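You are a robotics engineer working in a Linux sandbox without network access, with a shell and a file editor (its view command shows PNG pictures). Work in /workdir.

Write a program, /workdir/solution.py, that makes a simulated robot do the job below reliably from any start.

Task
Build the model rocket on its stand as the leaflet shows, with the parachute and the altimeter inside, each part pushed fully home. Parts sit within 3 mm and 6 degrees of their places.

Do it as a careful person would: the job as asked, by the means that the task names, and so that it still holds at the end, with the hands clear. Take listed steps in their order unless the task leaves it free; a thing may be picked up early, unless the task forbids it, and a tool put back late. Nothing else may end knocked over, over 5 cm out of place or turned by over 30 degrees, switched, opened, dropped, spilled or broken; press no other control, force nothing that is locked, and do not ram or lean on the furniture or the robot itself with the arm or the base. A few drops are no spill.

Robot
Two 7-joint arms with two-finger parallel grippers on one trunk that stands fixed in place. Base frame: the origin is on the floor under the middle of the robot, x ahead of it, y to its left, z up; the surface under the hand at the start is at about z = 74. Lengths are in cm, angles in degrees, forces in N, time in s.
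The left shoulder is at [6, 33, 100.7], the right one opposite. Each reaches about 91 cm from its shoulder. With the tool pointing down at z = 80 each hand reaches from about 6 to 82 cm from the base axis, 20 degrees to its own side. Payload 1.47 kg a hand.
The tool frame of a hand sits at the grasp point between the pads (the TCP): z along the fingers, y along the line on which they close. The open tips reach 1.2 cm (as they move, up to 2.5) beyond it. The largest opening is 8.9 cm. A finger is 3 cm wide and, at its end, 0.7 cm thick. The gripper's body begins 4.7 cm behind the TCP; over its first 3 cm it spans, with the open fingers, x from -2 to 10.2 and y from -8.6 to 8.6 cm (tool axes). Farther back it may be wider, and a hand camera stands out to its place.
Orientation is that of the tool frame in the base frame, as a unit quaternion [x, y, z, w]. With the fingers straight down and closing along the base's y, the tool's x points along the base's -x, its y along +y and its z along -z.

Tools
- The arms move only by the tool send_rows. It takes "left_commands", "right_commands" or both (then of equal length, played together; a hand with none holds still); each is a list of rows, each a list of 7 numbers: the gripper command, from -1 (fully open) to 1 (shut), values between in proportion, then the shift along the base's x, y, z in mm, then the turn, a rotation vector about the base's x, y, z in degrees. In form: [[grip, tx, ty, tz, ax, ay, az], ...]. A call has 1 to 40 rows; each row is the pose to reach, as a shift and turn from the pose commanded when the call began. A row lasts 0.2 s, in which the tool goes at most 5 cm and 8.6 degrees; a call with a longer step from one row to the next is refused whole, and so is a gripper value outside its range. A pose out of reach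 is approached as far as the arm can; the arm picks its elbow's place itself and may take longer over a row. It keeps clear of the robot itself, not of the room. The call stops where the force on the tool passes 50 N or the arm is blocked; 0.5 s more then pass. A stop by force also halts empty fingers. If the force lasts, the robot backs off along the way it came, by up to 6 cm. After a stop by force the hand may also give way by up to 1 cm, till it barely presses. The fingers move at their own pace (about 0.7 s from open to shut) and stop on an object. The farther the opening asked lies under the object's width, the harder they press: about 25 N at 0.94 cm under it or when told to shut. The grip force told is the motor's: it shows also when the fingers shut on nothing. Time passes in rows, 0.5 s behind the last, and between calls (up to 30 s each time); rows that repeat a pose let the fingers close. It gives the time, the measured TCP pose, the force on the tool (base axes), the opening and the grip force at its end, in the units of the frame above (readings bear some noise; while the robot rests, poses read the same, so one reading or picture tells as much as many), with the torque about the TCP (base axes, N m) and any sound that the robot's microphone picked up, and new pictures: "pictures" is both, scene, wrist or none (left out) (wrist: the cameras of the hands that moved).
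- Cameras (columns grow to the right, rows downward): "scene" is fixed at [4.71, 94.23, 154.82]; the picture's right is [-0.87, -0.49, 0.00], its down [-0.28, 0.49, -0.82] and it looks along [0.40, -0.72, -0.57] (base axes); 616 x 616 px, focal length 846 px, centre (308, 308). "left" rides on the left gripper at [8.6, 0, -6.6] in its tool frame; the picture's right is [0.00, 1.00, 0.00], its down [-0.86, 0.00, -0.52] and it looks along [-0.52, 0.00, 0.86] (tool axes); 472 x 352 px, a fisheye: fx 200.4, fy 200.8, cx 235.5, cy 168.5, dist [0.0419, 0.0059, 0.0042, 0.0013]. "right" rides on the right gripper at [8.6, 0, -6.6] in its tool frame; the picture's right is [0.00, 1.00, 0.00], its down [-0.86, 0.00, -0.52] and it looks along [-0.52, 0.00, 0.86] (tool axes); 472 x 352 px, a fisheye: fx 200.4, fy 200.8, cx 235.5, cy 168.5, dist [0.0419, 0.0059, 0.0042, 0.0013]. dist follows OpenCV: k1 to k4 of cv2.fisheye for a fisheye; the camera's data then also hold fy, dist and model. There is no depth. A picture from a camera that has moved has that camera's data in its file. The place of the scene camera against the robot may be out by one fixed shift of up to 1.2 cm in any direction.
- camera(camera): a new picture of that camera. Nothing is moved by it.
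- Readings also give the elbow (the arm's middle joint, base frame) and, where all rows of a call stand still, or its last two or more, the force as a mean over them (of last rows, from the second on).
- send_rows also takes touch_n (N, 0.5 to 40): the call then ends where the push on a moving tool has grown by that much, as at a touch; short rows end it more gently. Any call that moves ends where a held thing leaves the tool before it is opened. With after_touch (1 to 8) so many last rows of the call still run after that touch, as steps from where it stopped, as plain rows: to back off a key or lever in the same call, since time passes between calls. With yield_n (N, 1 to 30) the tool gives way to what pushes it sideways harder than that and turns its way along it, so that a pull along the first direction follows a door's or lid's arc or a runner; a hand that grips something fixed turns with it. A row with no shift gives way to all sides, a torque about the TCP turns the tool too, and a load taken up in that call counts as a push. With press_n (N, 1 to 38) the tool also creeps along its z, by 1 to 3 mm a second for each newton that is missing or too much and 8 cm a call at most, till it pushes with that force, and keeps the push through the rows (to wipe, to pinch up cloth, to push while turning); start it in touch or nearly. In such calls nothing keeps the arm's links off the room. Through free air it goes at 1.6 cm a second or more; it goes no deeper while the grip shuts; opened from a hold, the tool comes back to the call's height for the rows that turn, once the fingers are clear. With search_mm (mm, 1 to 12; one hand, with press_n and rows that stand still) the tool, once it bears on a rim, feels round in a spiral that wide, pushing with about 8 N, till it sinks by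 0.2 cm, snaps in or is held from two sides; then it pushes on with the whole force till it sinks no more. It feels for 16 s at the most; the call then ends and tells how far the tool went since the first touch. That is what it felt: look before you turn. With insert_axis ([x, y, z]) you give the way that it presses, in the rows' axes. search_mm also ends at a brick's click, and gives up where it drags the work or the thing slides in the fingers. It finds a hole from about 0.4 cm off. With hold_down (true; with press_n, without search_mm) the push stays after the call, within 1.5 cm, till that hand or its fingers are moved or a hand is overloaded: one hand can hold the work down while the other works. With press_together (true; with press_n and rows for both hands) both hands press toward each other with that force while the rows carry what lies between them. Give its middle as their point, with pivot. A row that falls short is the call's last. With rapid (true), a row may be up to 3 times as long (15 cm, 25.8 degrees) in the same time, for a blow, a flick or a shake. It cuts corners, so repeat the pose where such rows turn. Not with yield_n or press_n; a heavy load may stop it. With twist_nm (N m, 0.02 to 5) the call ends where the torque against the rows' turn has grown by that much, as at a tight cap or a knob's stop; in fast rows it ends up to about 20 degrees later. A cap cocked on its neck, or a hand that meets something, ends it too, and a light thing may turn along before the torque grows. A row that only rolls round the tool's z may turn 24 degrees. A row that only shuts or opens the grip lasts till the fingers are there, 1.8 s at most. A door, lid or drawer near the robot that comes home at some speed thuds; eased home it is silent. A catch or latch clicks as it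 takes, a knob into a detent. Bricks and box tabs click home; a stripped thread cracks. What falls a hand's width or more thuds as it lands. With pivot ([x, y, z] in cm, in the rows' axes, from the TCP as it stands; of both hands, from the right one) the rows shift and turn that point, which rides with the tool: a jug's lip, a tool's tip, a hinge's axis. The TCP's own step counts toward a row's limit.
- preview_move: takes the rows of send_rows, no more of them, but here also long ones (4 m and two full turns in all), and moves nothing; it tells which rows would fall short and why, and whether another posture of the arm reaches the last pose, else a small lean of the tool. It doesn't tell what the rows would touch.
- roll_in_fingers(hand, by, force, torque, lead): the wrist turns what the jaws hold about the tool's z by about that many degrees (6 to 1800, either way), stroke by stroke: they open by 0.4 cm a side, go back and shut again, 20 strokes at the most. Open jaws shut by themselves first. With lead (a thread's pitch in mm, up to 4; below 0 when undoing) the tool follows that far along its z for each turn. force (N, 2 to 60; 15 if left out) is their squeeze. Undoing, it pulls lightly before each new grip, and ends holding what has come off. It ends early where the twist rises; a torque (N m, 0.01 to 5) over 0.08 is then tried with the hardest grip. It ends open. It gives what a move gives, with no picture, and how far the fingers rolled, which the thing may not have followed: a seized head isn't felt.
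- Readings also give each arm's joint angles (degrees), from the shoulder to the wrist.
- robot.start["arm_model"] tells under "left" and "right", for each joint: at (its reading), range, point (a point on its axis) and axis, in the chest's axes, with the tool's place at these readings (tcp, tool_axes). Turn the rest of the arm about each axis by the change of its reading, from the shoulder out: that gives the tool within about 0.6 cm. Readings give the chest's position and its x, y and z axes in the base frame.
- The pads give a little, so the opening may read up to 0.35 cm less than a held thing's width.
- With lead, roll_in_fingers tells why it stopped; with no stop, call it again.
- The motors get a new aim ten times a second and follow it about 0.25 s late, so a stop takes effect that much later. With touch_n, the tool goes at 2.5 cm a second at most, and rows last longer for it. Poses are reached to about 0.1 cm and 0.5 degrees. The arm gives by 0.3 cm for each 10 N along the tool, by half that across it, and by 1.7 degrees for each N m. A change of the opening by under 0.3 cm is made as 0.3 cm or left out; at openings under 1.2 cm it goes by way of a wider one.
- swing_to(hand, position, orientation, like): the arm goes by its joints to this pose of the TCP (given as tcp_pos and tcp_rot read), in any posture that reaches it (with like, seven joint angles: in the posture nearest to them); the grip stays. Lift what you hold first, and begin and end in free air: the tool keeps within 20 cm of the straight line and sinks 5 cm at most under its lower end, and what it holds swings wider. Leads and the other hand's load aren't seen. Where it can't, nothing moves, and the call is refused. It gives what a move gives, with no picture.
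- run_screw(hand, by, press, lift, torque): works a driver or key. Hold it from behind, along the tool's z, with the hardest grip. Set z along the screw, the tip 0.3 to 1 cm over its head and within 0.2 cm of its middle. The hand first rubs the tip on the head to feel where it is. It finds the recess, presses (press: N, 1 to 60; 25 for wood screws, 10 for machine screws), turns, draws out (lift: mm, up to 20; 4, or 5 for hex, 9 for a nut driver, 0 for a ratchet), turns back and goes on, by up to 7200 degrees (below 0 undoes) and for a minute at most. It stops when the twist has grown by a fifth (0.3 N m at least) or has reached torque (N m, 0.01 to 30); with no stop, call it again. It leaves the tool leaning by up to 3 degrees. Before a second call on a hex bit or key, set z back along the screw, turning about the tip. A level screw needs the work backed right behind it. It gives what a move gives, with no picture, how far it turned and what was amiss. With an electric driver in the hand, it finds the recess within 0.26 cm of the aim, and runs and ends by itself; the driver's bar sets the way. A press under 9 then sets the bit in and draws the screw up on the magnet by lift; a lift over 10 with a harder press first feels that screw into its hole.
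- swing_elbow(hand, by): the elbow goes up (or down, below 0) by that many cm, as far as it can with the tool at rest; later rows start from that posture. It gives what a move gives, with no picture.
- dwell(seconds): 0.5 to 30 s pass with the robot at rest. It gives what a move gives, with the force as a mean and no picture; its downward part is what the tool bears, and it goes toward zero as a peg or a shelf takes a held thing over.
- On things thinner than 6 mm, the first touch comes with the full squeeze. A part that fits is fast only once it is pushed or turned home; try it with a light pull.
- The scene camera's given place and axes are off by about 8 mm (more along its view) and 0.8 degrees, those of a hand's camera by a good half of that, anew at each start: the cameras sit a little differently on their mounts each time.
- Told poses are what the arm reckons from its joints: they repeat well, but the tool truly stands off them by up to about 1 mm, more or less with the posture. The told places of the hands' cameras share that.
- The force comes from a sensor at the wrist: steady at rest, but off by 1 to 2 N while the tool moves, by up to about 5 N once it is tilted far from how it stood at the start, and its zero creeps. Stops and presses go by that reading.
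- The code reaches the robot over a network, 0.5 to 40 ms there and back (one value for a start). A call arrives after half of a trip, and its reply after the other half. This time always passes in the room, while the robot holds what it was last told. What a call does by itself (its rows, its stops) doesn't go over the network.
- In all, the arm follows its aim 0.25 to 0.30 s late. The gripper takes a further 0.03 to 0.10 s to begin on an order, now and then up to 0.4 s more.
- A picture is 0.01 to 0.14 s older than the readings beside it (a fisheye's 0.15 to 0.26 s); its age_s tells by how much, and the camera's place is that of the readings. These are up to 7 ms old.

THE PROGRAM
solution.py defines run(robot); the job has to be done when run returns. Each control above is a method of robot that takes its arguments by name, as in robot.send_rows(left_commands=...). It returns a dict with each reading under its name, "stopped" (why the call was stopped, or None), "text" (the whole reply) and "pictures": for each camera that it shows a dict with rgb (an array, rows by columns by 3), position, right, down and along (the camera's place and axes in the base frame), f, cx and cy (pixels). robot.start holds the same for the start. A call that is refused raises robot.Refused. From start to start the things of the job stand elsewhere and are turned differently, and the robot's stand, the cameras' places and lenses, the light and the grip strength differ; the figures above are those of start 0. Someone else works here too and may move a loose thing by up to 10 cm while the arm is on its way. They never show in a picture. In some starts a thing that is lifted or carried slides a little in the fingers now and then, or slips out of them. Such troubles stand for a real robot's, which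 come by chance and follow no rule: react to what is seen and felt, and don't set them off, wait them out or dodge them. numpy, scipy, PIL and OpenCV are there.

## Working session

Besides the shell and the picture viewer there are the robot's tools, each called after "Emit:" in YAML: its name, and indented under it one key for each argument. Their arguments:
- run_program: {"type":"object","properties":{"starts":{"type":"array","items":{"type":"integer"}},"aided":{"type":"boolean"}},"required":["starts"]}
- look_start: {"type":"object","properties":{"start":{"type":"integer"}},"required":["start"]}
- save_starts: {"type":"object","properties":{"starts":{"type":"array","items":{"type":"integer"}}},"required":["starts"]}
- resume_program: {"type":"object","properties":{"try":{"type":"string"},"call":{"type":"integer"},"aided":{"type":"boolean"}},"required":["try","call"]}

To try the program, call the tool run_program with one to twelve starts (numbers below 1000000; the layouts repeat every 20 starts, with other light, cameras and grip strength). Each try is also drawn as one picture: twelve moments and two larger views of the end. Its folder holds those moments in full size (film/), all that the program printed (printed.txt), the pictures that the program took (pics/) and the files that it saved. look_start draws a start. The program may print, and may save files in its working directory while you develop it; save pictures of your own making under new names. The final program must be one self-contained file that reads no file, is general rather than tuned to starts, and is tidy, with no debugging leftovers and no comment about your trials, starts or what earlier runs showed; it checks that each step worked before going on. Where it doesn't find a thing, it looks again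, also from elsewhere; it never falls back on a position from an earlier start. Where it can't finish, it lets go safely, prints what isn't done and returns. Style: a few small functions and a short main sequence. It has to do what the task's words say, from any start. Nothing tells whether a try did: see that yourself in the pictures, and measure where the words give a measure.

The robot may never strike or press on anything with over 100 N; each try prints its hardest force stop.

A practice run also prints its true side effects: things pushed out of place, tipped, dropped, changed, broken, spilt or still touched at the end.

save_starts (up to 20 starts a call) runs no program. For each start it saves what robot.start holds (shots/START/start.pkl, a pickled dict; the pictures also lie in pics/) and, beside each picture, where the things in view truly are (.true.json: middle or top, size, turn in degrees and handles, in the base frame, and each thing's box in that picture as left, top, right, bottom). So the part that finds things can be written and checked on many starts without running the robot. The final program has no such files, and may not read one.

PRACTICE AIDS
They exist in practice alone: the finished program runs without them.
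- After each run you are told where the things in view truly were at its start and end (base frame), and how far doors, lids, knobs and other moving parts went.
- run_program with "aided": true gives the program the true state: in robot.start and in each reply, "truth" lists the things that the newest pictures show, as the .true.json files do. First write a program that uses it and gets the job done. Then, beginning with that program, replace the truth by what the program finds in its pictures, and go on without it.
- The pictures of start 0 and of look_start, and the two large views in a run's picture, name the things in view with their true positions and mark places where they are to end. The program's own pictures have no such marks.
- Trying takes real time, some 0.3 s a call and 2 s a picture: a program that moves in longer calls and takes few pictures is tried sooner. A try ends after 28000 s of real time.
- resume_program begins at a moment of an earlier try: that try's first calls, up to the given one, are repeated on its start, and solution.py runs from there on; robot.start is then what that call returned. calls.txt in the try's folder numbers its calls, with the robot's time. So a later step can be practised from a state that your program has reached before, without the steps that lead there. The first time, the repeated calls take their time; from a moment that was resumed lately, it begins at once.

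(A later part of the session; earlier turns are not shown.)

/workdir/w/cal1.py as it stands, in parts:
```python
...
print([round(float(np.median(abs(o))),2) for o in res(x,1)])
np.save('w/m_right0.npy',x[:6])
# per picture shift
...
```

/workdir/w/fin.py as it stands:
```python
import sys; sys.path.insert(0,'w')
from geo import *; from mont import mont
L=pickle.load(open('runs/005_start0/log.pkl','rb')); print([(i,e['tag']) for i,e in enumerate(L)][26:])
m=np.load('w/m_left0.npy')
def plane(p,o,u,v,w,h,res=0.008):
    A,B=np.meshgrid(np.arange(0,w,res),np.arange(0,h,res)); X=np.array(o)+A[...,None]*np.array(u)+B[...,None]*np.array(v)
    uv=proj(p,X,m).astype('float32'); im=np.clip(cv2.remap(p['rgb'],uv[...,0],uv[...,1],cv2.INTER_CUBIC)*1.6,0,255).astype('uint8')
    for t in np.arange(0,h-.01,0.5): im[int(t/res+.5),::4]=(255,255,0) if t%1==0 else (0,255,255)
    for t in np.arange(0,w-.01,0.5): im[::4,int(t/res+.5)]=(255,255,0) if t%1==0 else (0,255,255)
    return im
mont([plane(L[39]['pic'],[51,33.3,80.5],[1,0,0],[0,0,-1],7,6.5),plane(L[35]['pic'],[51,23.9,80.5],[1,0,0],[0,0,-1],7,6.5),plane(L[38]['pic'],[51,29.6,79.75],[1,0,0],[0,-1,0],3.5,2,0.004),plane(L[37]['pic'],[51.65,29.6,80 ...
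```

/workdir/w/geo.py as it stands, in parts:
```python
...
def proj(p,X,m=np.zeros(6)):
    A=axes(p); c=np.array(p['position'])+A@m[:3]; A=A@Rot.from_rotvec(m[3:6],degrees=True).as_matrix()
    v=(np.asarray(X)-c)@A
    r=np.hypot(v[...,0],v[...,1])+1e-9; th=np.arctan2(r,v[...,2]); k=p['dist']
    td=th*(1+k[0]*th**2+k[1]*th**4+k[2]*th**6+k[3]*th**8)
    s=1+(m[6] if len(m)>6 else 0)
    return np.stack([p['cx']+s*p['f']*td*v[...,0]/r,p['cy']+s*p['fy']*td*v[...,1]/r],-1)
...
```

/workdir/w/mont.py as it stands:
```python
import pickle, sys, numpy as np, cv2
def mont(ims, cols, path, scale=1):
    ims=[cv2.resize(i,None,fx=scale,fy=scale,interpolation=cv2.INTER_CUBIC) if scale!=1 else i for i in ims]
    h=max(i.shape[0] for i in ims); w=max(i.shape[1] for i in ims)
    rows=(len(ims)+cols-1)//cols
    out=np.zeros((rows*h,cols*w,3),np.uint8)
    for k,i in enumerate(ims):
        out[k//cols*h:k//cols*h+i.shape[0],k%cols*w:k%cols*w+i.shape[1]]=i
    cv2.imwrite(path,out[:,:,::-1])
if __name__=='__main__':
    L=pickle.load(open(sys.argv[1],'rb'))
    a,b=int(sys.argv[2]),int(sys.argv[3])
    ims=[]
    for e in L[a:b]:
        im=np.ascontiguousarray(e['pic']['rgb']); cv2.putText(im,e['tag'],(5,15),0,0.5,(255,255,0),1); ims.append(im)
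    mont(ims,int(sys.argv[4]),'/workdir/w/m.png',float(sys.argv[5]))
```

Emit:
run_program:
  starts: [0]
  aided: true

```text
start 0: the program ran to its end; ended at 116 s after 89 calls; force stops 0; side effects: none; picture: runs/006_start0/film.png
truly, at the start (base frame, cm): rocket fin middle [54.6, 33.1, 77.3], turned -1.0 degrees; rocket fin middle [54.5, 28.6, 77.3], turned -1.0 degrees; rocket fin middle [54.5, 24.1, 77.3], turned -1.0 degrees; white body tube middle [64.9, 8.5, 78.5], turned 90.0 degrees; packed parachute middle [57.6, -4.2, 76.4], turned -96.0 degrees; blue coupler middle [41.5, -1.3, 75.7], turned 0.0 degrees; rocket altimeter middle [59.5, 11.6, 75.7], turned 178.0 degrees; clear payload tube middle [53.8, -16.8, 76.8], turned -74.0 degrees; red nose cone middle [47.5, 15.7, 77.8], turned -16.0 degrees; rocket tail middle [53.1, 4.0, 79.0], turned -90.0 degrees; fin holder middle [54.4, 28.7, 74.9], turned -91.0 degrees; folded teal t-shirt middle [48.8, 54.8, 77.1], turned -89.0 degrees; folded teal t-shirt middle [49.1, 55.2, 75.0], turned -91.0 degrees; rocket leaflet middle [83.7, -1.8, 87.3], turned -85.0 degrees
truly, at the end (base frame, cm): rocket fin middle [54.6, 33.1, 77.3], turned -1.0 degrees; rocket fin middle [54.5, 28.6, 77.3], turned -1.0 degrees; rocket fin middle [54.5, 24.1, 77.3], turned -1.0 degrees; white body tube middle [64.9, 8.5, 78.5], turned 90.0 degrees; packed parachute middle [57.6, -4.2, 76.4], turned -96.0 degrees; blue coupler middle [41.5, -1.3, 75.7], turned 0.0 degrees; rocket altimeter middle [59.5, 11.6, 75.7], turned 178.0 degrees; clear payload tube middle [53.8, -16.8, 76.8], turned -74.0 degrees; red nose cone middle [47.5, 15.7, 77.8], turned -16.0 degrees; rocket tail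 middle [53.1, 4.0, 79.0], turned -90.0 degrees; fin holder middle [54.4, 28.7, 74.9], turned -91.0 degrees; rocket leaflet middle [83.7, -1.8, 87.3], turned -85.0 degrees
.2, -2.3]
0.2 [-0.1, -0.7, -0.4] [1.0, -0.001, 0.0, 0.002] [90.3, 53.1, -77.6, 101.9, 54.9, 73.0, -2.2]
0.2 [0.8, -0.3, -0.2] [1.0, -0.002, 0.0, 0.002] [90.1, 52.9, -77.4, 101.8, 54.7, 72.9, -2.1]
0.2 [0.8, -0.4, -0.3] [1.0, -0.001, 0.0, 0.002] [90.3, 53.6, -78.0, 101.7, 55.4, 73.5, -2.4]
0.2 [1.2, -0.4, 0.3] [1.0, -0.002, 0.0, 0.002] [90.2, 53.3, -77.8, 101.6, 55.1, 73.3, -2.3]
slow down
0 [0.9, -0.8, -0.2] [1.0, -0.001, 0.0, 0.002] [90.2, 53.3, -77.6, 101.7, 55.0, 73.2, -2.2]
0 [0.9, -1.1, -0.2] [1.0, -0.001, 0.0, 0.002] [90.1, 53.2, -77.5, 101.6, 54.9, 73.1, -2.1]
0 [1.0, -0.7, -0.3] [1.0, -0.002, 0.0, 0.002] [90.1, 53.0, -77.4, 101.7, 54.8, 73.0, -2.1]
0 [0.9, -0.6, -0.3] [1.0, -0.001, 0.0, 0.002] [90.3, 53.9, -78.1, 101.6, 55.6, 73.6, -2.5]
0.2 [0.9, -0.8, -0.1] [1.0, -0.001, 0.0, 0.002] [90.2, 53.7, -78.0, 101.6, 55.5, 73.5, -2.5]
0.2 [1.1, -1.0, -0.3] [1.0, -0.001, 0.0, 0.002] [90.2, 53.6, -77.8, 101.6, 55.4, 73.4, -2.4]
0.2 [1.5, -0.9, 0.4] [1.0, -0.001, 0.0, 0.002] [90.1, 53.4, -77.7, 101.5, 55.2, 73.4, -2.3]
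0.2 [1.9, -0.8, 0.1] [1.0, -0.001, 0.0, 0.002] [90.0, 53.3, -77.6, 101.5, 55.1, 73.3, -2.2]
0.2 [2.0, -1.0, 0.0] [1.0, -0.001, 0.0, 0.002] [89.9, 53.2, -77.4, 101.4, 55.0, 73.2, -2.2]
0.2 [2.0, -0.9, 0.5] [1.0, -0.001, 0.0, 0.002] [89.9, 53.1, -77.4, 101.4, 54.8, 73.1, -2.1]
0.2 [2.1, -1.0, 0.0] [1.0, -0.001, 0.0, 0.002] [89.8, 53.0, -77.2, 101.4, 54.7, 73.0, -2.0]
0.2 [2.5, -1.0, -0.1] [1.0, -0.001, 0.0, 0.002] [89.9, 53.9, -77.9, 101.3, 55.6, 73.7, -2.5]
steps down
[2.4, -0.6, 20.2] [1.0, -0.001, 0.0, 0.002] [90.3, 52.3, -79.4, 100.1, 53.6, 75.4, -1.6]
0 [2.6, -0.6, 17.7] [1.0, -0.001, 0.0, 0.002] [90.2, 52.4, -79.1, 100.2, 53.8, 75.2, -1.6]
1 [2.6, -0.7, 15.6] [1.0, -0.001, 0.0, 0.002] [90.2, 52.5, -78.9, 100.4, 53.9, 75.0, -1.7]
2 [2.6, -0.7, 13.8] [1.0, -0.001, 0.0, 0.002] [90.1, 52.6, -78.8, 100.5, 54.0, 74.7, -1.8]
3 [2.8, -0.7, 11.5] [1.0, -0.001, 0.0, 0.002] [90.1, 52.7, -78.5, 100.6, 54.2, 74.5, -1.8]
4 [2.7, -1.0, 9.9] [1.0, -0.001, 0.0, 0.002] [90.0, 52.8, -78.3, 100.7, 54.3, 74.3, -1.9]
5 [2.7, -1.0, 7.8] [1.0, -0.001, 0.0, 0.002] [90.0, 52.9, -78.1, 100.8, 54.4, 74.1, -1.9]
6 [2.9, -1.0, 5.5] [1.0, -0.001, 0.0, 0.002] [89.9, 53.0, -77.9, 100.9, 54.6, 73.9, -2.0]
7 [2.3, -0.4, 3.4] [1.0, -0.002, 0.0, 0.002] [89.9, 53.0, -77.8, 101.2, 54.7, 73.6, -2.1]
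8 [2.2, -0.6, 1.7] [1.0, -0.001, 0.0, 0.002] [89.9, 53.1, -77.6, 101.3, 54.8, 73.4, -2.2]
9 [2.5, -0.6, -0.5] [1.0, -0.001, 0.0, 0.002] [89.8, 53.2, -77.3, 101.4, 55.0, 73.1, -2.2]
```

```bash
cd /workdir; cut -c1-130 runs/006_start0/printed.txt; sed -e 's/\[:20\]/[:7]/; s/005_st/006_st/; s/m_right0/m_left0/; /^mont/d' w/cal1.py > w/cal2.py; python3 w/cal2.py | tail -10; python3 w/fin.py >/dev/null
```

```text
ramp x
0.2 [0.0, 0.0, 0.0] [1.0, -0.001, 0.0, 0.002] [90.5, 53.5, -78.1, 102.0, 55.3, 73.4, -2.5]
0.4 [0.0, 0.0, 0.0] [1.0, -0.001, 0.0, 0.002] [90.5, 53.5, -78.1, 102.0, 55.3, 73.4, -2.5]
0.6 [0.0, 0.0, 0.0] [1.0, -0.001, 0.0, 0.002] [90.5, 53.5, -78.1, 101.9, 55.3, 73.4, -2.5]
0.8 [1.0, 0.7, 0.3] [1.0, -0.002, 0.0, 0.002] [90.3, 53.5, -78.0, 101.8, 55.3, 73.4, -2.5]
1.0 [1.0, 0.8, 0.3] [1.0, -0.001, 0.0, 0.002] [90.3, 53.5, -78.0, 101.8, 55.3, 73.4, -2.5]
1.2 [1.3, -0.3, 0.1] [1.0, -0.002, 0.0, 0.002] [90.2, 53.6, -77.9, 101.6, 55.3, 73.5, -2.4]
1.4 [1.3, -0.2, 0.1] [1.0, -0.001, 0.0, 0.002] [90.2, 53.6, -77.9, 101.6, 55.3, 73.5, -2.4]
1.6 [1.3, -0.2, 0.1] [1.0, -0.002, 0.0, 0.002] [90.2, 53.6, -77.9, 101.6, 55.3, 73.5, -2.4]
1.8 [2.2, 0.1, 0.1] [1.0, -0.002, 0.0, 0.002] [90.0, 53.6, -77.8, 101.5, 55.3, 73.5, -2.5]
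2.0 [2.1, 0.1, 0.1] [1.0, -0.001, 0.0, 0.002] [90.0, 53.6, -77.8, 101.5, 55.3, 73.5, -2.5]
1.8 [2.2, 0.1, 0.1] [1.0, -0.002, 0.0, 0.002] [90.0, 53.6, -77.8, 101.5, 55.3, 73.5, -2.5]
1.6 [2.1, 0.1, 0.1] [1.0, -0.001, 0.0, 0.002] [90.0, 53.6, -77.8, 101.5, 55.3, 73.5, -2.5]
1.4 [1.5, -0.4, 0.3] [1.0, -0.001, 0.0, 0.002] [90.2, 53.5, -77.9, 101.6, 55.3, 73.5, -2.4]
1.2 [1.5, -0.5, 0.3] [1.0, -0.002, 0.0, 0.002] [90.2, 53.5, -77.9, 101.6, 55.3, 73.5, -2.4]
1.0 [1.5, -0.5, 0.3] [1.0, -0.002, 0.0, 0.002] [90.2, 53.5, -77.9, 101.6, 55.3, 73.5, -2.4]
0.8 [1.5, -0.5, 0.3] [1.0, -0.001, 0.0, 0.002] [90.2, 53.5, -77.9, 101.6, 55.3, 73.5, -2.4]
0.6 [0.9, 0.6, 0.3] [1.0, -0.001, 0.0, 0.002] [90.3, 53.4, -78.0, 101.8, 55.3, 73.4, -2.5]
0.4 [0.9, 0.6, 0.2] [1.0, -0.002, 0.0, 0.002] [90.3, 53.4, -78.0, 101.8, 55.3, 73.4, -2.5]
0.2 [0.0, 0.1, 0.3] [1.0, -0.001, 0.0, 0.002] [90.5, 53.4, -78.0, 102.0, 55.3, 73.3, -2.4]
0.0 [0.0, 0.0, 0.3] [1.0, -0.002, 0.0, 0.002] [90.5, 53.4, -78.0, 101.9, 55.3, 73.4, -2.4]
-0.2 [0.0, 0.0, 0.3] [1.0, -0.002, 0.0, 0.002] [90.5, 53.4, -78.0, 101.9, 55.3, 73.4, -2.4]
-0.4 [0.0, 0.0, 0.3] [1.0, -0.001, 0.0, 0.002] [90.5, 53.4, -78.0, 101.9, 55.3, 73.4, -2.4]
-0.6 [0.0, 0.0, 0.3] [1.0, -0.002, 0.0, 0.002] [90.5, 53.4, -78.0, 101.9, 55.3, 73.4, -2.4]
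-0.8 [0.0, 0.0, 0.3] [1.0, -0.001, 0.0, 0.002] [90.5, 53.4, -78.0, 101.9, 55.3, 73.4, -2.4]
ramp y
0.4 [-0.5, 1.1, 0.3] [1.0, -0.001, 0.0, 0.002] [90.6, 53.3, -78.1, 102.2, 55.2, 73.3, -2.5]
0.8 [-0.5, 1.0, 0.2] [1.0, -0.002, 0.0, 0.002] [90.6, 53.3, -78.1, 102.2, 55.2, 73.3, -2.5]
1.2 [-0.5, 1.0, 0.2] [1.0, -0.002, 0.0, 0.002] [90.6, 53.3, -78.1, 102.2, 55.2, 73.3, -2.5]
1.6 [-1.1, 1.7, 0.3] [1.0, -0.001, 0.0, 0.002] [90.7, 53.2, -78.2, 102.4, 55.2, 73.2, -2.6]
2.0 [-1.1, 1.7, 0.2] [1.0, -0.001, 0.0, 0.002] [90.7, 53.2, -78.2, 102.4, 55.2, 73.2, -2.6]
2.4 [-1.1, 1.7, 0.2] [1.0, -0.001, 0.0, 0.002] [90.7, 53.2, -78.2, 102.4, 55.2, 73.2, -2.6]
2.0 [-1.1, 1.7, 0.2] [1.0, -0.001, 0.0, 0.002] [90.7, 53.2, -78.2, 102.4, 55.2, 73.2, -2.6]
1.6 [-1.1, 1.7, 0.2] [1.0, -0.001, 0.0, 0.002] [90.7, 53.2, -78.2, 102.4, 55.2, 73.2, -2.6]
1.2 [-1.1, 1.7, 0.2] [1.0, -0.001, 0.0, 0.002] [90.7, 53.2, -78.2, 102.4, 55.2, 73.2, -2.6]
0.8 [-0.5, 0.6, 0.2] [1.0, -0.002, 0.0, 0.002] [90.6, 53.3, -78.1, 102.2, 55.2, 73.3, -2.5]
0.4 [-0.5, 0.6, 0.2] [1.0, -0.002, 0.0, 0.002] [90.6, 53.3, -78.1, 102.2, 55.2, 73.3, -2.5]
0.0 [-0.5, 0.6, 0.2] [1.0, -0.001, 0.0, 0.002] [90.6, 53.3, -78.1, 102.2, 55.2, 73.3, -2.5]
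-0.4 [-0.9, -0.6, 0.1] [1.0, -0.002, 0.0, 0.002] [90.7, 53.3, -78.0, 102.1, 55.2, 73.3, -2.3]
-0.8 [-0.9, -0.5, 0.1] [1.0, -0.002, 0.0, 0.002] [90.7, 53.3, -78.0, 102.1, 55.2, 73.3, -2.3]
up and back
0 [-0.9, -1.2, -0.2] [1.0, -0.002, 0.0, 0.002] [90.6, 53.1, -77.7, 102.0, 55.0, 73.1, -2.2]
0 [-1.3, -0.6, 0.0] [1.0, -0.002, 0.0, 0.002] [90.6, 52.8, -77.6, 102.2, 54.8, 72.8, -2.1]
0 [-1.0, -1.0, -0.1] [1.0, -0.002, 0.0, 0.002] [90.7, 53.5, -78.1, 102.0, 55.4, 73.4, -2.4]
0 [-0.7, -0.8, -0.3] [1.0, -0.001, 0.0, 0.002] [90.6, 53.3, -77.9, 102.0, 55.2, 73.2, -2.3]
0.2 [-0.9, -0.8, -0.4] [1.0, -0.001, 0.0, 0.002] [90.5, 53.0, -77.7, 102.1, 54.9, 73.0, -2.2]
0.2 [-0.2, -0.4, -0.2] [1.0, -0.001, 0.001, 0.002] [90.6, 53.8, -78.3, 102.0, 55.7, 73.6, -2.6]
0.2 [-0.2, -0.8, -0.1] [1.0, -0.002, 0.0, 0.002] [90.5, 53.6, -78.1, 101.9, 55.4, 73.4, -2.4]
0.2 [0.1, -0.9, -0.4] [1.0, -0.001, 0.0, 0.002] [90.3, 53.3, -77.8, 101.8, 55.2, 73.2, -2.3]
0.2 [-0.1, -0.7, -0.4] [1.0, -0.001, 0.0, 0.002] [90.3, 53.1, -77.6, 101.9, 54.9, 73.0, -2.2]
0.2 [0.8, -0.3, -0.2] [1.0, -0.002, 0.0, 0.002] [90.1, 52.9, -77.4, 101.8, 54.7, 72.9, -2.1]
0.2 [0.8, -0.4, -0.3] [1.0, -0.001, 0.0, 0.002] [90.3, 53.6, -78.0, 101.7, 55.4, 73.5, -2.4]
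0.2 [1.2, -0.4, 0.3] [1.0, -0.002, 0.0, 0.002] [90.2, 53.3, -77.8, 101.6, 55.1, 73.3, -2.3]
slow down
0 [0.9, -0.8, -0.2] [1.0, -0.001, 0.0, 0.002] [90.2, 53.3, -77.6, 101.7, 55.0, 73.2, -2.2]
0 [0.9, -1.1, -0.2] [1.0, -0.001, 0.0, 0.002] [90.1, 53.2, -77.5, 101.6, 54.9, 73.1, -2.1]
0 [1.0, -0.7, -0.3] [1.0, -0.002, 0.0, 0.002] [90.1, 53.0, -77.4, 101.7, 54.8, 73.0, -2.1]
0 [0.9, -0.6, -0.3] [1.0, -0.001, 0.0, 0.002] [90.3, 53.9, -78.1, 101.6, 55.6, 73.6, -2.5]
0.2 [0.9, -0.8, -0.1] [1.0, -0.001, 0.0, 0.002] [90.2, 53.7, -78.0, 101.6, 55.5, 73.5, -2.5]
0.2 [1.1, -1.0, -0.3] [1.0, -0.001, 0.0, 0.002] [90.2, 53.6, -77.8, 101.6, 55.4, 73.4, -2.4]
0.2 [1.5, -0.9, 0.4] [1.0, -0.001, 0.0, 0.002] [90.1, 53.4, -77.7, 101.5, 55.2, 73.4, -2.3]
0.2 [1.9, -0.8, 0.1] [1.0, -0.001, 0.0, 0.002] [90.0, 53.3, -77.6, 101.5, 55.1, 73.3, -2.2]
0.2 [2.0, -1.0, 0.0] [1.0, -0.001, 0.0, 0.002] [89.9, 53.2, -77.4, 101.4, 55.0, 73.2, -2.2]
0.2 [2.0, -0.9, 0.5] [1.0, -0.001, 0.0, 0.002] [89.9, 53.1, -77.4, 101.4, 54.8, 73.1, -2.1]
0.2 [2.1, -1.0, 0.0] [1.0, -0.001, 0.0, 0.002] [89.8, 53.0, -77.2, 101.4, 54.7, 73.0, -2.0]
0.2 [2.5, -1.0, -0.1] [1.0, -0.001, 0.0, 0.002] [89.9, 53.9, -77.9, 101.3, 55.6, 73.7, -2.5]
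steps down
[2.4, -0.6, 20.2] [1.0, -0.001, 0.0, 0.002] [90.3, 52.3, -79.4, 100.1, 53.6, 75.4, -1.6]
0 [2.6, -0.6, 17.7] [1.0, -0.001, 0.0, 0.002] [90.2, 52.4, -79.1, 100.2, 53.8, 75.2, -1.6]
1 [2.6, -0.7, 15.6] [1.0, -0.001, 0.0, 0.002] [90.2, 52.5, -78.9, 100.4, 53.9, 75.0, -1.7]
2 [2.6, -0.7, 13.8] [1.0, -0.001, 0.0, 0.002] [90.1, 52.6, -78.8, 100.5, 54.0, 74.7, -1.8]
3 [2.8, -0.7, 11.5] [1.0, -0.001, 0.0, 0.002] [90.1, 52.7, -78.5, 100.6, 54.2, 74.5, -1.8]
4 [2.7, -1.0, 9.9] [1.0, -0.001, 0.0, 0.002] [90.0, 52.8, -78.3, 100.7, 54.3, 74.3, -1.9]
5 [2.7, -1.0, 7.8] [1.0, -0.001, 0.0, 0.002] [90.0, 52.9, -78.1, 100.8, 54.4, 74.1, -1.9]
6 [2.9, -1.0, 5.5] [1.0, -0.001, 0.0, 0.002] [89.9, 53.0, -77.9, 100.9, 54.6, 73.9, -2.0]
7 [2.3, -0.4, 3.4] [1.0, -0.002, 0.0, 0.002] [89.9, 53.0, -77.8, 101.2, 54.7, 73.6, -2.1]
8 [2.2, -0.6, 1.7] [1.0, -0.001, 0.0, 0.002] [89.9, 53.1, -77.6, 101.3, 54.8, 73.4, -2.2]
9 [2.5, -0.6, -0.5] [1.0, -0.001, 0.0, 0.002] [89.8, 53.2, -77.3, 101.4, 55.0, 73.1, -2.2]
  5.2676e+01  3.9780e+00  8.9600e-01  8.2800e+01  5.2636e+01  4.0050e+00
  4.6430e+00  7.4939e+01] 0.20271010577817983
[0.38, 0.33, 0.17, 0.15, 0.34, 0.19, 0.2, 0.1, 0.24, 0.35, 0.13, 0.18, 0.17, 0.13]
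tail0 [-0.11 -0.35  0.31] 0.12
tail60 [-0.1  -0.14  0.19] 0.09
tail120 [-0.32  0.18  0.03] 0.15
tail180 [-0.18  0.05 -0.44] 0.11
tail240 [ 0.13  0.21 -0.18] 0.17
tail300 [ 0.16 -0.04 -0.18] 0.1
tail180 [-0.21  0.2  -0.2 ] 0.11
```

View /workdir/w/m.png

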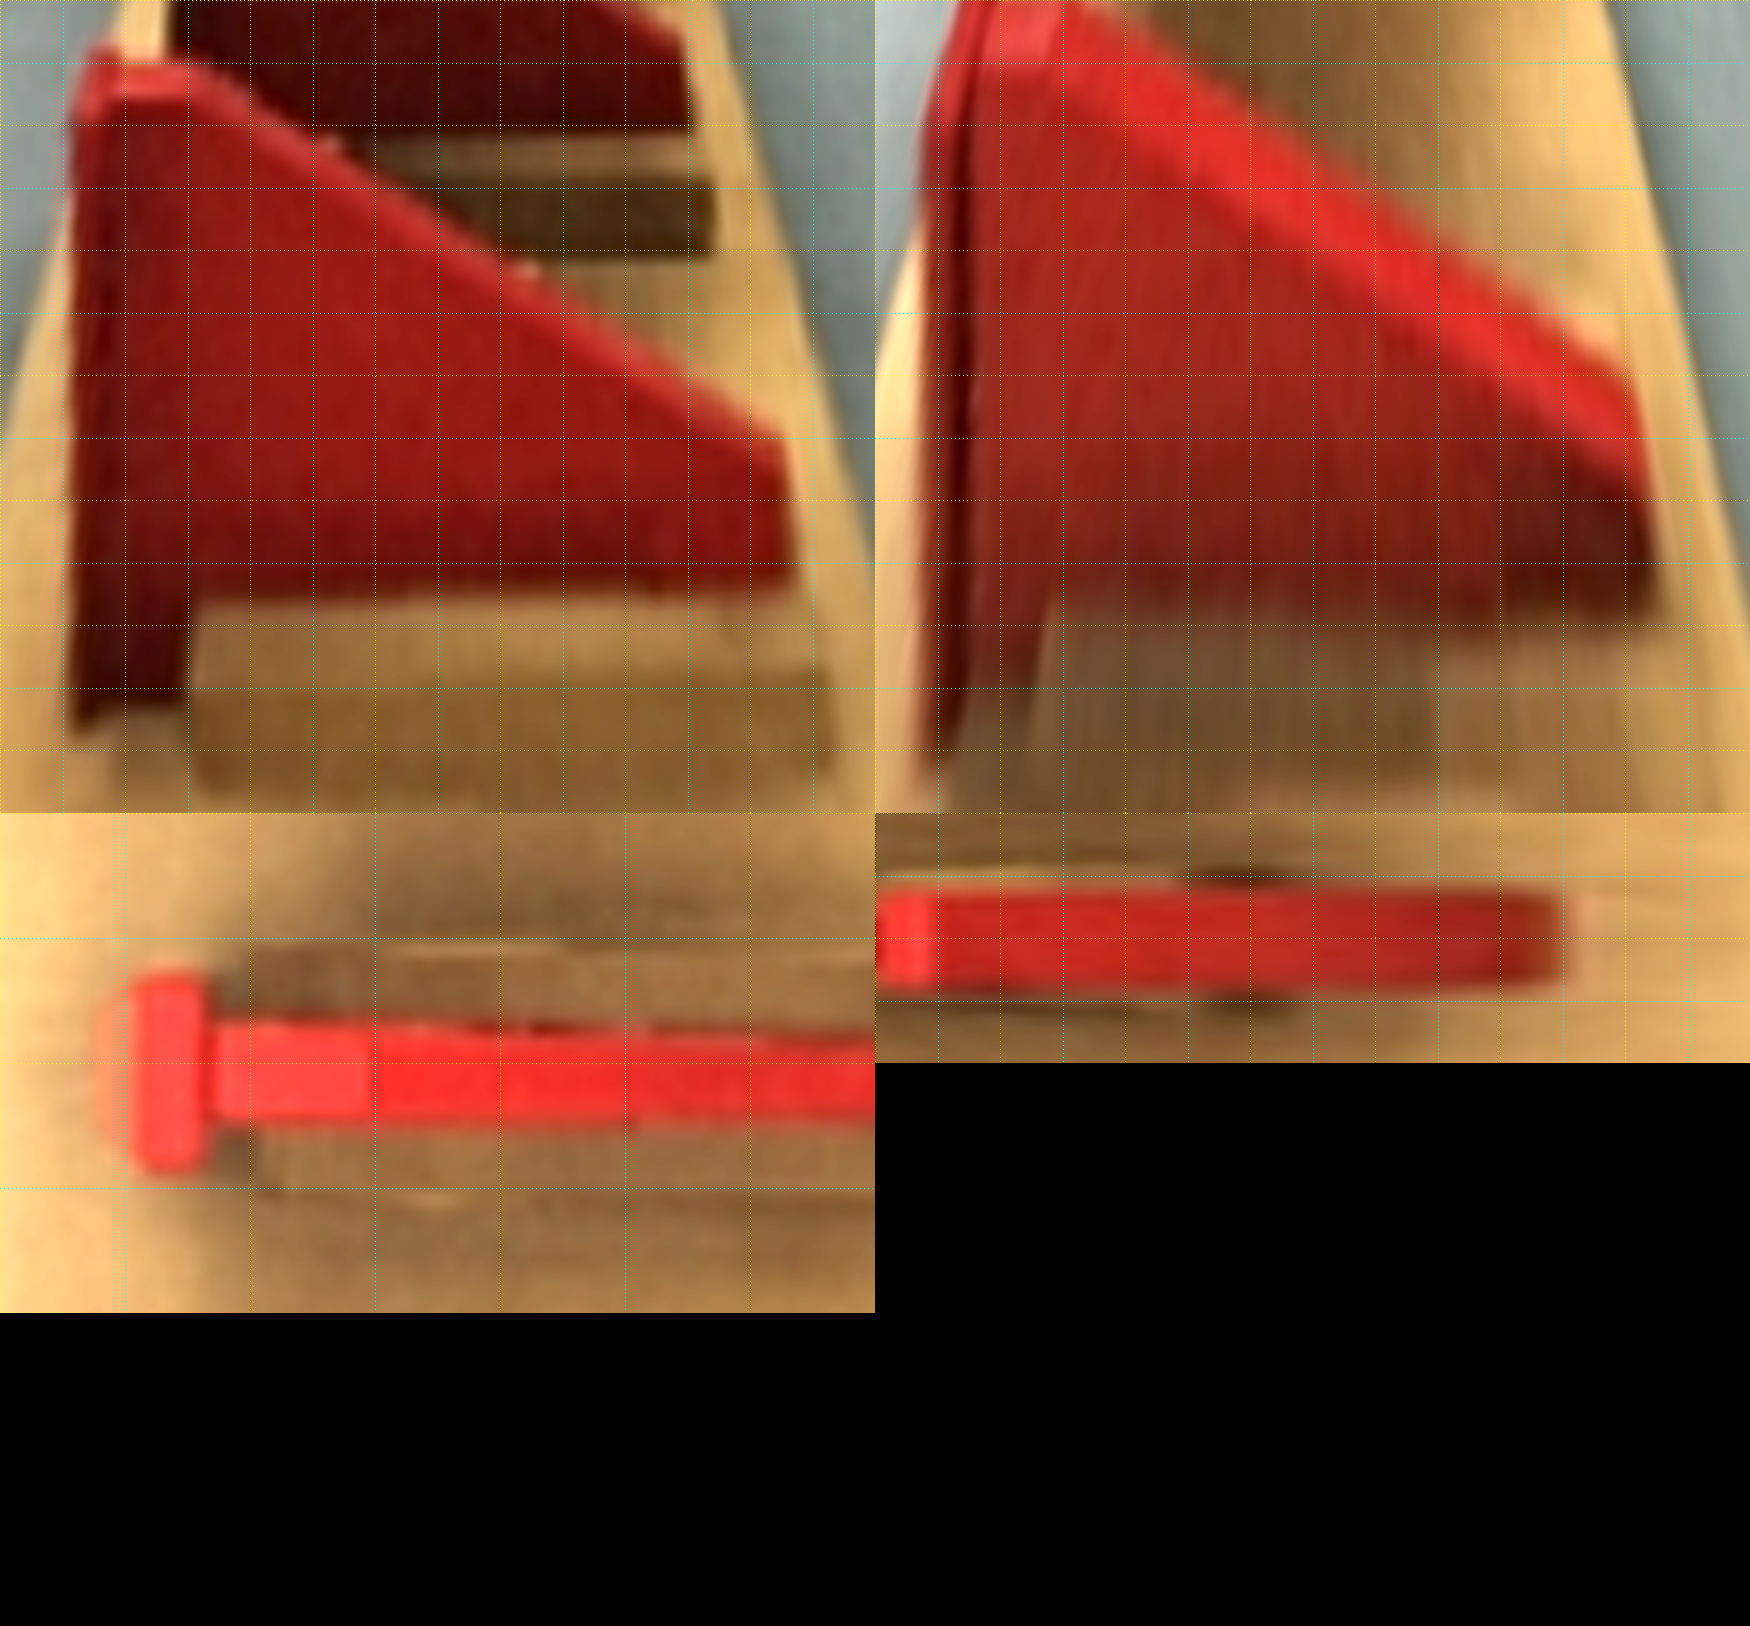

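```bash
cd /workdir; cat > w/col.py <<'EOF'
import sys, json; sys.path.insert(0,'w')
from geo import *; from mont import mont
S={}; ims=[]
for s in range(20):
    d=pickle.load(open(f'shots/{s}/start.pkl','rb'))
    for c in ('left','right'):
        p=d['pictures'][c]; rgb=p['rgb'].astype(float); lg=np.log(cv2.GaussianBlur(rgb,(0,0),0.7)+8)
        f=np.dstack([lg[...,0]-lg[...,1],lg[...,2]-lg[...,1],lg.mean(2)])
        q=f[20:200,120:350].reshape(-1,3); q=q[(np.abs(q[:,:2]).max(1)<0.3)&(q[:,2]>3.9)]; b=np.median(q,0)
        S.setdefault('BENCH',[]).append(b)
        for t in json.load(open(f'shots/{s}/pics/000_{c}.true.json'))['things']:
            X=np.array(t['centre']); 
            if 'alti' in t['name']: X[2]-=0.7
            if 'holder' in t['name']: X[2]=74.8; X[0]-=3.3
            uv=proj(p,X)
            if 100<uv[0]<370 and 10<uv[1]<195: S.setdefault(t['name'],[]).append(f[int(uv[1]+.5),int(uv[0]+.5)]-b)
        if c=='right' and s in (1,4,8,10,12,15):
            g=f-b; ims.append(np.hstack([p['rgb'],np.clip(128+np.dstack([g[...,0]*900,g[...,2]*150,g[...,1]*900]),0,255).astype('uint8')])[:260])
for k,v in S.items(): print(k,len(v),*[np.round(np.percentile(v,q,axis=0),2) for q in (5,50,95)])
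mont(ims,2,'w/m.png')
EOF
python3 w/col.py
```

```text
BENCH 40 [-0.12 -0.09  4.64] [-0.09  0.01  4.84] [-0.02  0.05  5.08]
rocket fin 79 [ 0.36 -0.47 -1.35] [ 0.99 -0.37 -0.8 ] [ 1.36 -0.24 -0.15]
rocket altimeter 34 [-0.8  -0.59 -1.51] [-0.38 -0.35 -1.22] [ 0.21 -0.08 -0.68]
red nose cone 29 [ 1.43 -0.13 -0.93] [ 1.51 -0.08 -0.76] [ 1.6  -0.04 -0.6 ]
rocket tail 35 [ 0.03 -0.07 -0.46] [ 0.04  0.03 -0.05] [0.13 0.04 0.37]
fin holder 27 [ 0.21 -0.41 -0.35] [ 0.3  -0.35  0.01] [ 0.52 -0.24  0.17]
folded teal t-shirt 30 [-1.57 -0.42 -0.66] [-1.12  0.05 -0.46] [-0.03  0.1   0.16]
packed parachute 28 [ 0.66 -0.99 -0.62] [ 0.78 -0.79 -0.41] [ 0.86 -0.35 -0.29]
blue coupler 23 [-0.73  0.6  -1.1 ] [-0.59  0.75 -0.92] [-0.3   0.85 -0.47]
clear payload tube 22 [-0.09 -0.01 -0.17] [-0.04  0.01 -0.08] [0.02 0.03 0.01]
white body tube 20 [ 0.05 -0.04 -0.62] [ 0.1  -0.03  0.12] [ 0.24 -0.02  0.32]
```

View /workdir/w/m.png

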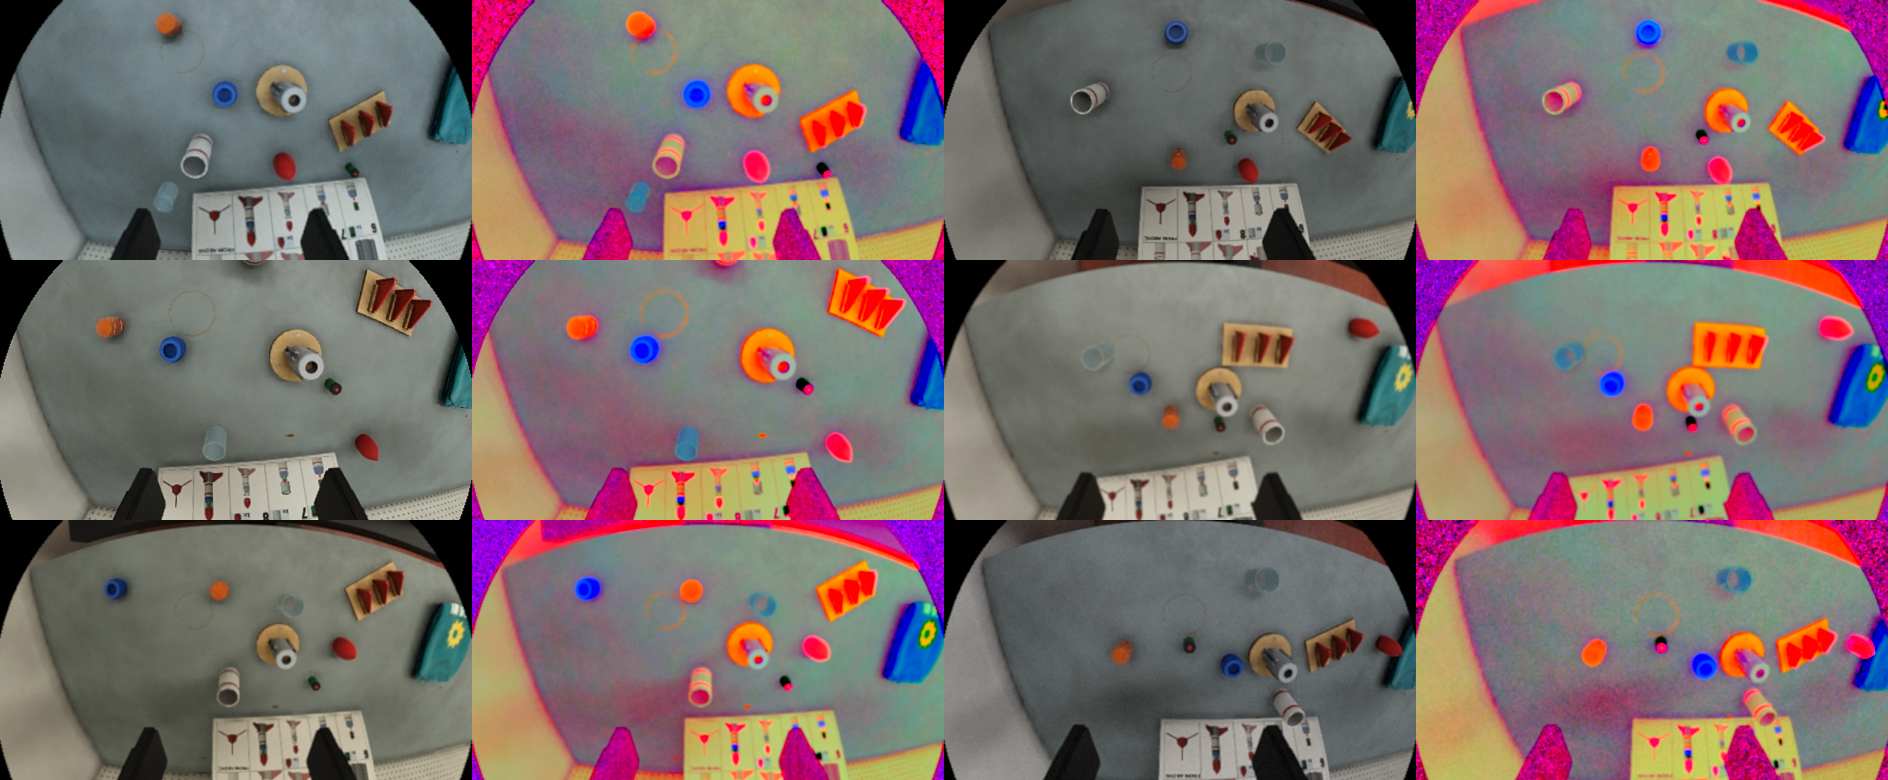

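```bash
cd /workdir; cat > w/base.py <<'EOF'
import pickle, time
import numpy as np, cv2
from scipy.spatial.transform import Rotation as Rot
DOWN = Rot.from_quat([0, 1, 0, 0])
def down(yaw=0, pitch=0):
    return Rot.from_euler('z', yaw, degrees=True) * Rot.from_euler('y', pitch, degrees=True) * DOWN
def U(a): return np.array([np.cos(np.radians(a)),np.sin(np.radians(a)),0])
LOG=[]
def out(*a):
    with open('out.txt','a') as f: print(*a,file=f)
class Arm:
    def __init__(s, robot, side, yaw=0):
        s.robot, s.side, s.grip = robot, side, -1.0
        s.read(robot.start); s.aim=s.pos.copy(); s.arot=s.rot; s.yaw=yaw
        if s.r[side+'_finger_gap']<8.5: s.grip=1.0
    def read(s, r):
        s.r = r
        s.pos = np.array(r[s.side+'_tcp_pos']); s.rot = Rot.from_quat(r[s.side+'_tcp_rot'])
        return r
    def rows(s, rows, **kw):
        r = s.robot.send_rows(**{s.side+'_commands': [[float(v) for v in x] for x in rows]}, **kw)
        s.read(r)
        s.aim=s.aim+np.array(rows[-1][1:4])/10; s.arot=Rot.from_rotvec(rows[-1][4:],degrees=True)*s.arot
        extra=[l for l in r['text'].split('\n') if not l.startswith(('left','right','chest','time_s'))]
        if r['stopped'] or extra: out('   >>', r['stopped'], extra)
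        if r['stopped'] or 'press_n' in kw: s.aim=s.pos.copy(); s.arot=s.rot
        elif np.linalg.norm(r[s.side+'_wrist_force'])<2: s.aim+=0.4*(s.pos-s.aim)
        return r
    def go(s, pos=None, yaw=None, gap=None, step=4.0, hold=3, pitch=0, **kw):
        if gap is not None: s.grip = 1-2*gap/8.88
        if yaw is not None and abs(yaw-s.yaw)>150: s.go(None,(yaw+s.yaw)/2,hold=0)
        if yaw is not None: s.yaw=yaw
        d = (np.array(pos, float) - s.aim) if pos is not None else np.zeros(3)
        w = (down(s.yaw,pitch) * s.arot.inv()).as_rotvec(degrees=True)
        n = max(1, int(np.ceil(max(np.linalg.norm(d)/step, np.linalg.norm(w)/8))))
        rows = [[s.grip, *(d*10*k/n), *(w*k/n)] for k in range(1, n+1)]
        rows += [rows[-1]]*hold
        return s.rows(rows, **kw)
    def snap(s, tag, cam=None):
        r = s.robot.camera(camera=cam or s.side)
        p = r['pictures'][cam or s.side]
        LOG.append(dict(tag=tag, pic=p, pos=s.pos.copy(), quat=s.rot.as_quat(), side=s.side, truth=r.get('truth')))
        pickle.dump(LOG, open('log.pkl','wb'))
        return p
    def say(s, tag=''):
        r=s.r; k=s.side
        out(tag, 't',r['time_s'], s.pos, np.round((s.rot*down(s.yaw).inv()).as_euler('xyz',degrees=True),1), 'F',r[k+'_wrist_force'],'M',r[k+'_moment'],'gap',r[k+'_finger_gap'],r[k+'_gripper_force'])
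EOF
cat w/base.py > solution.py; cat >> solution.py <<'EOF'
def run(robot):
    L=Arm(robot,'left'); R=Arm(robot,'right')
    R.go([52,-22,105]); R.go([54,-24,86],yaw=0); 
    tail=np.array([52.66,3.99,0]); fy=-1.2
    for k,(az,yaw) in enumerate(((0,180),(120,300),(240,60))):
        root=np.array([51.53,28.55,74.8])+(k-1)*4.5*U(fy+90)
        g=root+2.6*U(fy)+[0,0,1.3+2.46]
        L.go([*L.aim[:2],96]); L.go([*g[:2],96],180+fy,gap=2.4); L.go(g+[0,0,5]); L.snap('over'); L.go(g,step=1); L.say('at fin'); L.snap('at')
        L.go(gap=0); L.say('shut'); L.snap('shut')
        L.go(g+[0,0,2],step=0.5);  L.say('lift'); L.snap('lift'); L.go([*g[:2],92])
        p=tail+(1.945+2.6)*U(az)
        L.go(p+[0,0,92],yaw); L.snap('hover'); L.go(p+[0,0,83.2+3.76]); L.snap('hover2'); L.go(p+[0,0,81.1+3.76],step=0.5); L.say('above'); L.snap('above'); L.snap('scene','scene')
        L.go(p+[0,0,80.0+3.76],step=0.1,touch_n=4,hold=1); L.say('in')
        if L.r['stopped']:
            L.rows([[1,0,0,0,0,0,0]]*2,press_n=10,search_mm=2); L.say('searched')
        for z in (79,78,77,76,75.5):
            L.go([*L.aim[:2],z+3.76],step=0.2,touch_n=15,hold=1); L.say('z%.1f'%z)
            if L.r['stopped']: break
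        L.rows([[1,0,0,0,0,0,0]]*10,press_n=25); L.say('pressed'); L.snap('home')
        L.go(gap=1.6); L.say('open'); L.go(L.aim+[0,0,8],step=1); L.snap('left')
    L.go([*L.aim[:2],100]); L.go([40,35,105],0)
    R.snap('side'); R.snap('scene','scene')
EOF
```

```text
(no output)
```

Emit:
run_program:
  starts: [0]
  aided: true

```text
start 0: the program ran to its end; ended at 136 s after 94 calls; force stops 0; side effects: none; picture: runs/007_start0/film.png
truly, at the start (base frame, cm): rocket fin middle [54.6, 33.1, 77.3], turned -1.0 degrees; rocket fin middle [54.5, 28.6, 77.3], turned -1.0 degrees; rocket fin middle [54.5, 24.1, 77.3], turned -1.0 degrees; white body tube middle [64.9, 8.5, 78.5], turned 90.0 degrees; packed parachute middle [57.6, -4.2, 76.4], turned -96.0 degrees; blue coupler middle [41.5, -1.3, 75.7], turned 0.0 degrees; rocket altimeter middle [59.5, 11.6, 75.7], turned 178.0 degrees; clear payload tube middle [53.8, -16.8, 76.8], turned -74.0 degrees; red nose cone middle [47.5, 15.7, 77.8], turned -16.0 degrees; rocket tail middle [53.1, 4.0, 79.0], turned -90.0 degrees; fin holder middle [54.4, 28.7, 74.9], turned -91.0 degrees; folded teal t-shirt middle [48.8, 54.8, 77.1], turned -89.0 degrees; folded teal t-shirt middle [49.1, 55.2, 75.0], turned -91.0 degrees; rocket leaflet middle [83.7, -1.8, 87.3], turned -85.0 degrees
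truly, at the end (base frame, cm): rocket fin middle [50.5, -0.3, 78.2], turned -119.0 degrees; rocket fin middle [50.4, 8.1, 78.2], turned 121.0 degrees; rocket fin middle [57.7, 4.1, 78.2], turned 1.0 degrees; white body tube middle [64.9, 8.5, 78.5], turned 90.0 degrees; packed parachute middle [57.6, -4.2, 76.4], turned -96.0 degrees; blue coupler middle [41.5, -1.3, 75.7], turned 0.0 degrees; rocket altimeter middle [59.5, 11.6, 75.7], turned 178.0 degrees; clear payload tube middle [53.8, -16.8, 76.8], turned -74.0 degrees; red nose cone middle [47.5, 15.7, 77.8], turned -16.0 degrees; rocket tail middle [53.1, 4.0, 79.0], turned -89.0 degrees; fin holder middle [54.5, 28.5, 74.9], turned -91.0 degrees; folded teal t-shirt middle [48.8, 54.8, 77.1], turned -89.0 degrees; rocket leaflet middle [83.7, -1.8, 87.3], turned -85.0 degrees; folded teal t-shirt middle [49.1, 55.2, 75.0], turned -91.0 degrees
```

```bash
cd /workdir; cat runs/007_start0/out.txt | cut -c1-260; python3 w/mont.py runs/007_start0/log.pkl 0 10 4 1
```

```text
at fin t 16.9 [53.99 23.98 78.54] [ 0.   0.1 -0.2] F [0.0, 0.1, 0.0] M [-0.01, 0.01, 0.0] gap 2.35 0.0
shut t 18.6 [53.99 23.98 78.54] [ 0.   0.1 -0.2] F [-0.1, -0.2, -0.2] M [-0.02, -0.02, -0.01] gap 0.4 22.5
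lift t 20.8 [54.08 23.99 80.54] [ 0.   0.1 -0.2] F [0.1, 0.3, -0.4] M [-0.04, 0.02, 0.0] gap 0.4 23.2
above t 28.5 [57.21  4.   84.85] [ 0.1 -0.   0.1] F [0.1, 0.1, -0.1] M [-0.02, 0.02, 0.0] gap 0.4 22.9
in t 31.5 [57.21  4.03 83.8 ] [ 0.1 -0.   0.1] F [-0.2, 0.0, 0.0] M [-0.01, -0.04, 0.0] gap 0.4 22.7
z79.0 t 33.4 [57.23  4.01 82.74] [ 0.1 -0.   0.1] F [0.0, 0.1, 0.1] M [-0.03, -0.01, -0.01] gap 0.4 22.7
z78.0 t 35.1 [57.25  3.99 81.69] [ 0.1 -0.   0.1] F [-0.2, 0.1, 0.0] M [-0.03, -0.03, 0.0] gap 0.4 22.7
z77.0 t 36.8 [57.22  3.95 80.75] [ 0.1 -0.   0.1] F [-0.1, 0.2, 0.0] M [-0.03, -0.01, 0.0] gap 0.4 22.5
z76.0 t 38.6 [57.19  4.01 79.81] [ 0.1 -0.   0.1] F [-0.1, -0.1, 0.0] M [0.01, -0.02, 0.0] gap 0.4 23.1
z75.5 t 39.9 [57.26  3.97 79.51] [0.1 0.1 0.1] F [-1.2, 0.5, 5.1] M [0.04, 0.18, -0.02] gap 0.4 22.9
pressed t 42.4 [57.3   3.92 79.46] [-0.1 -0.2 -0.1] F [-12.0, 5.4, 25.1] M [0.13, 0.25, -0.14] gap 0.4 23.2
open t 44.2 [57.18  4.   77.98] [ 0.5  0.2 -0.1] F [-0.2, 0.1, -0.1] M [-0.02, -0.02, 0.0] gap 1.6 0.0
at fin t 55.2 [54.11 28.51 78.47] [ 0.2  0.1 -0.1] F [-0.1, 0.1, 0.1] M [-0.03, 0.0, 0.0] gap 2.39 0.1
shut t 57.0 [54.11 28.51 78.47] [ 0.2  0.1 -0.1] F [0.0, 0.2, 0.1] M [-0.03, 0.01, 0.0] gap 0.4 22.8
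lift t 59.1 [54.17 28.45 80.47] [ 0.2  0.1 -0.1] F [0.0, -0.1, -0.5] M [0.01, 0.01, 0.0] gap 0.4 22.7
above t 68.9 [50.38  7.91 84.84] [-0.5 -0.1  0.1] F [0.0, 0.1, -0.2] M [-0.03, 0.0, 0.01] gap 0.4 22.7
in t 71.8 [50.4   7.92 83.78] [-0.6 -0.1  0.1] F [0.0, 0.0, -0.2] M [-0.01, 0.0, 0.0] gap 0.4 22.1
z79.0 t 73.8 [50.36  7.95 82.77] [-0.6 -0.1  0.1] F [0.1, 0.0, 0.0] M [-0.01, 0.02, 0.0] gap 0.4 22.4
z78.0 t 75.7 [50.4   7.9  81.77] [-0.6 -0.1  0.1] F [-0.2, 0.0, -0.1] M [0.0, -0.02, 0.0] gap 0.4 22.3
z77.0 t 77.6 [50.41  7.93 80.75] [-0.6 -0.1  0.1] F [-0.2, -0.1, -0.2] M [0.02, -0.02, 0.0] gap 0.4 23.0
z76.0 t 79.3 [50.37  7.89 79.77] [-0.6 -0.1  0.1] F [-0.3, -0.1, 0.1] M [0.0, -0.05, 0.0] gap 0.4 22.2
z75.5 t 80.7 [50.42  7.86 79.43] [-0.4 -0.2 -0. ] F [-0.4, -0.4, 3.4] M [-0.08, -0.03, -0.01] gap 0.4 22.8
pressed t 83.2 [50.57  7.87 79.26] [-0.5 -0.2 -0.3] F [-9.0, 5.4, 24.7] M [0.07, 0.16, -0.16] gap 0.4 22.6
open t 85.4 [50.37  7.94 77.93] [0.3 0.3 0.3] F [0.0, -0.1, 0.1] M [0.02, 0.01, 0.0] gap 1.6 0.1
at fin t 98.2 [54.19 33.01 78.41] [ 0.1 -0.3  0.4] F [-0.2, -0.3, -0.1] M [0.05, -0.03, 0.0] gap 2.39 0.0
shut t 100.0 [54.19 33.01 78.41] [ 0.1 -0.3  0.4] F [-0.1, -0.4, -0.1] M [0.06, -0.01, 0.0] gap 0.4 22.4
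lift t 102.1 [54.23 33.02 80.56] [ 0.1 -0.3  0.4] F [-0.3, 0.0, -0.3] M [0.0, -0.04, -0.01] gap 0.4 22.6
above t 111.7 [5.038e+01 8.000e-02 8.482e+01] [-0.2  0.1  0.4] F [0.0, 0.1, 0.0] M [-0.02, 0.0, 0.0] gap 0.4 22.7
in t 114.7 [5.042e+01 4.000e-02 8.373e+01] [-0.2  0.1  0.4] F [0.0, 0.0, 0.0] M [0.01, -0.01, 0.0] gap 0.4 22.9
z79.0 t 116.4 [5.036e+01 3.000e-02 8.279e+01] [-0.2  0.1  0.4] F [0.0, 0.0, -0.1] M [0.02, -0.02, 0.0] gap 0.4 22.9
z78.0 t 118.3 [5.037e+01 8.000e-02 8.176e+01] [-0.2  0.1  0.4] F [-0.3, 0.0, -0.3] M [0.01, -0.05, 0.0] gap 0.4 23.1
z77.0 t 120.1 [5.043e+01 3.000e-02 8.076e+01] [-0.2  0.1  0.4] F [0.0, 0.1, -0.1] M [0.0, -0.01, 0.0] gap 0.4 22.7
z76.0 t 121.8 [5.039e+01 3.000e-02 7.978e+01] [-0.3  0.1  0.4] F [-0.4, 0.0, -0.3] M [0.0, -0.05, 0.0] gap 0.4 22.3
z75.5 t 123.1 [5.042e+01 3.000e-02 7.939e+01] [-0.3  0.1  0.4] F [-0.4, 0.2, 1.7] M [0.01, -0.06, 0.0] gap 0.4 22.2
pressed t 125.6 [5.066e+01 1.000e-02 7.929e+01] [-0.4 -0.2  1. ] F [-7.8, 7.2, 25.7] M [0.25, 0.14, 0.29] gap 0.4 23.0
open t 127.8 [5.038e+01 1.000e-02 7.786e+01] [-0.   0.5 -0.7] F [-0.2, 0.1, 0.1] M [-0.01, -0.03, -0.01] gap 1.6 0.0
```

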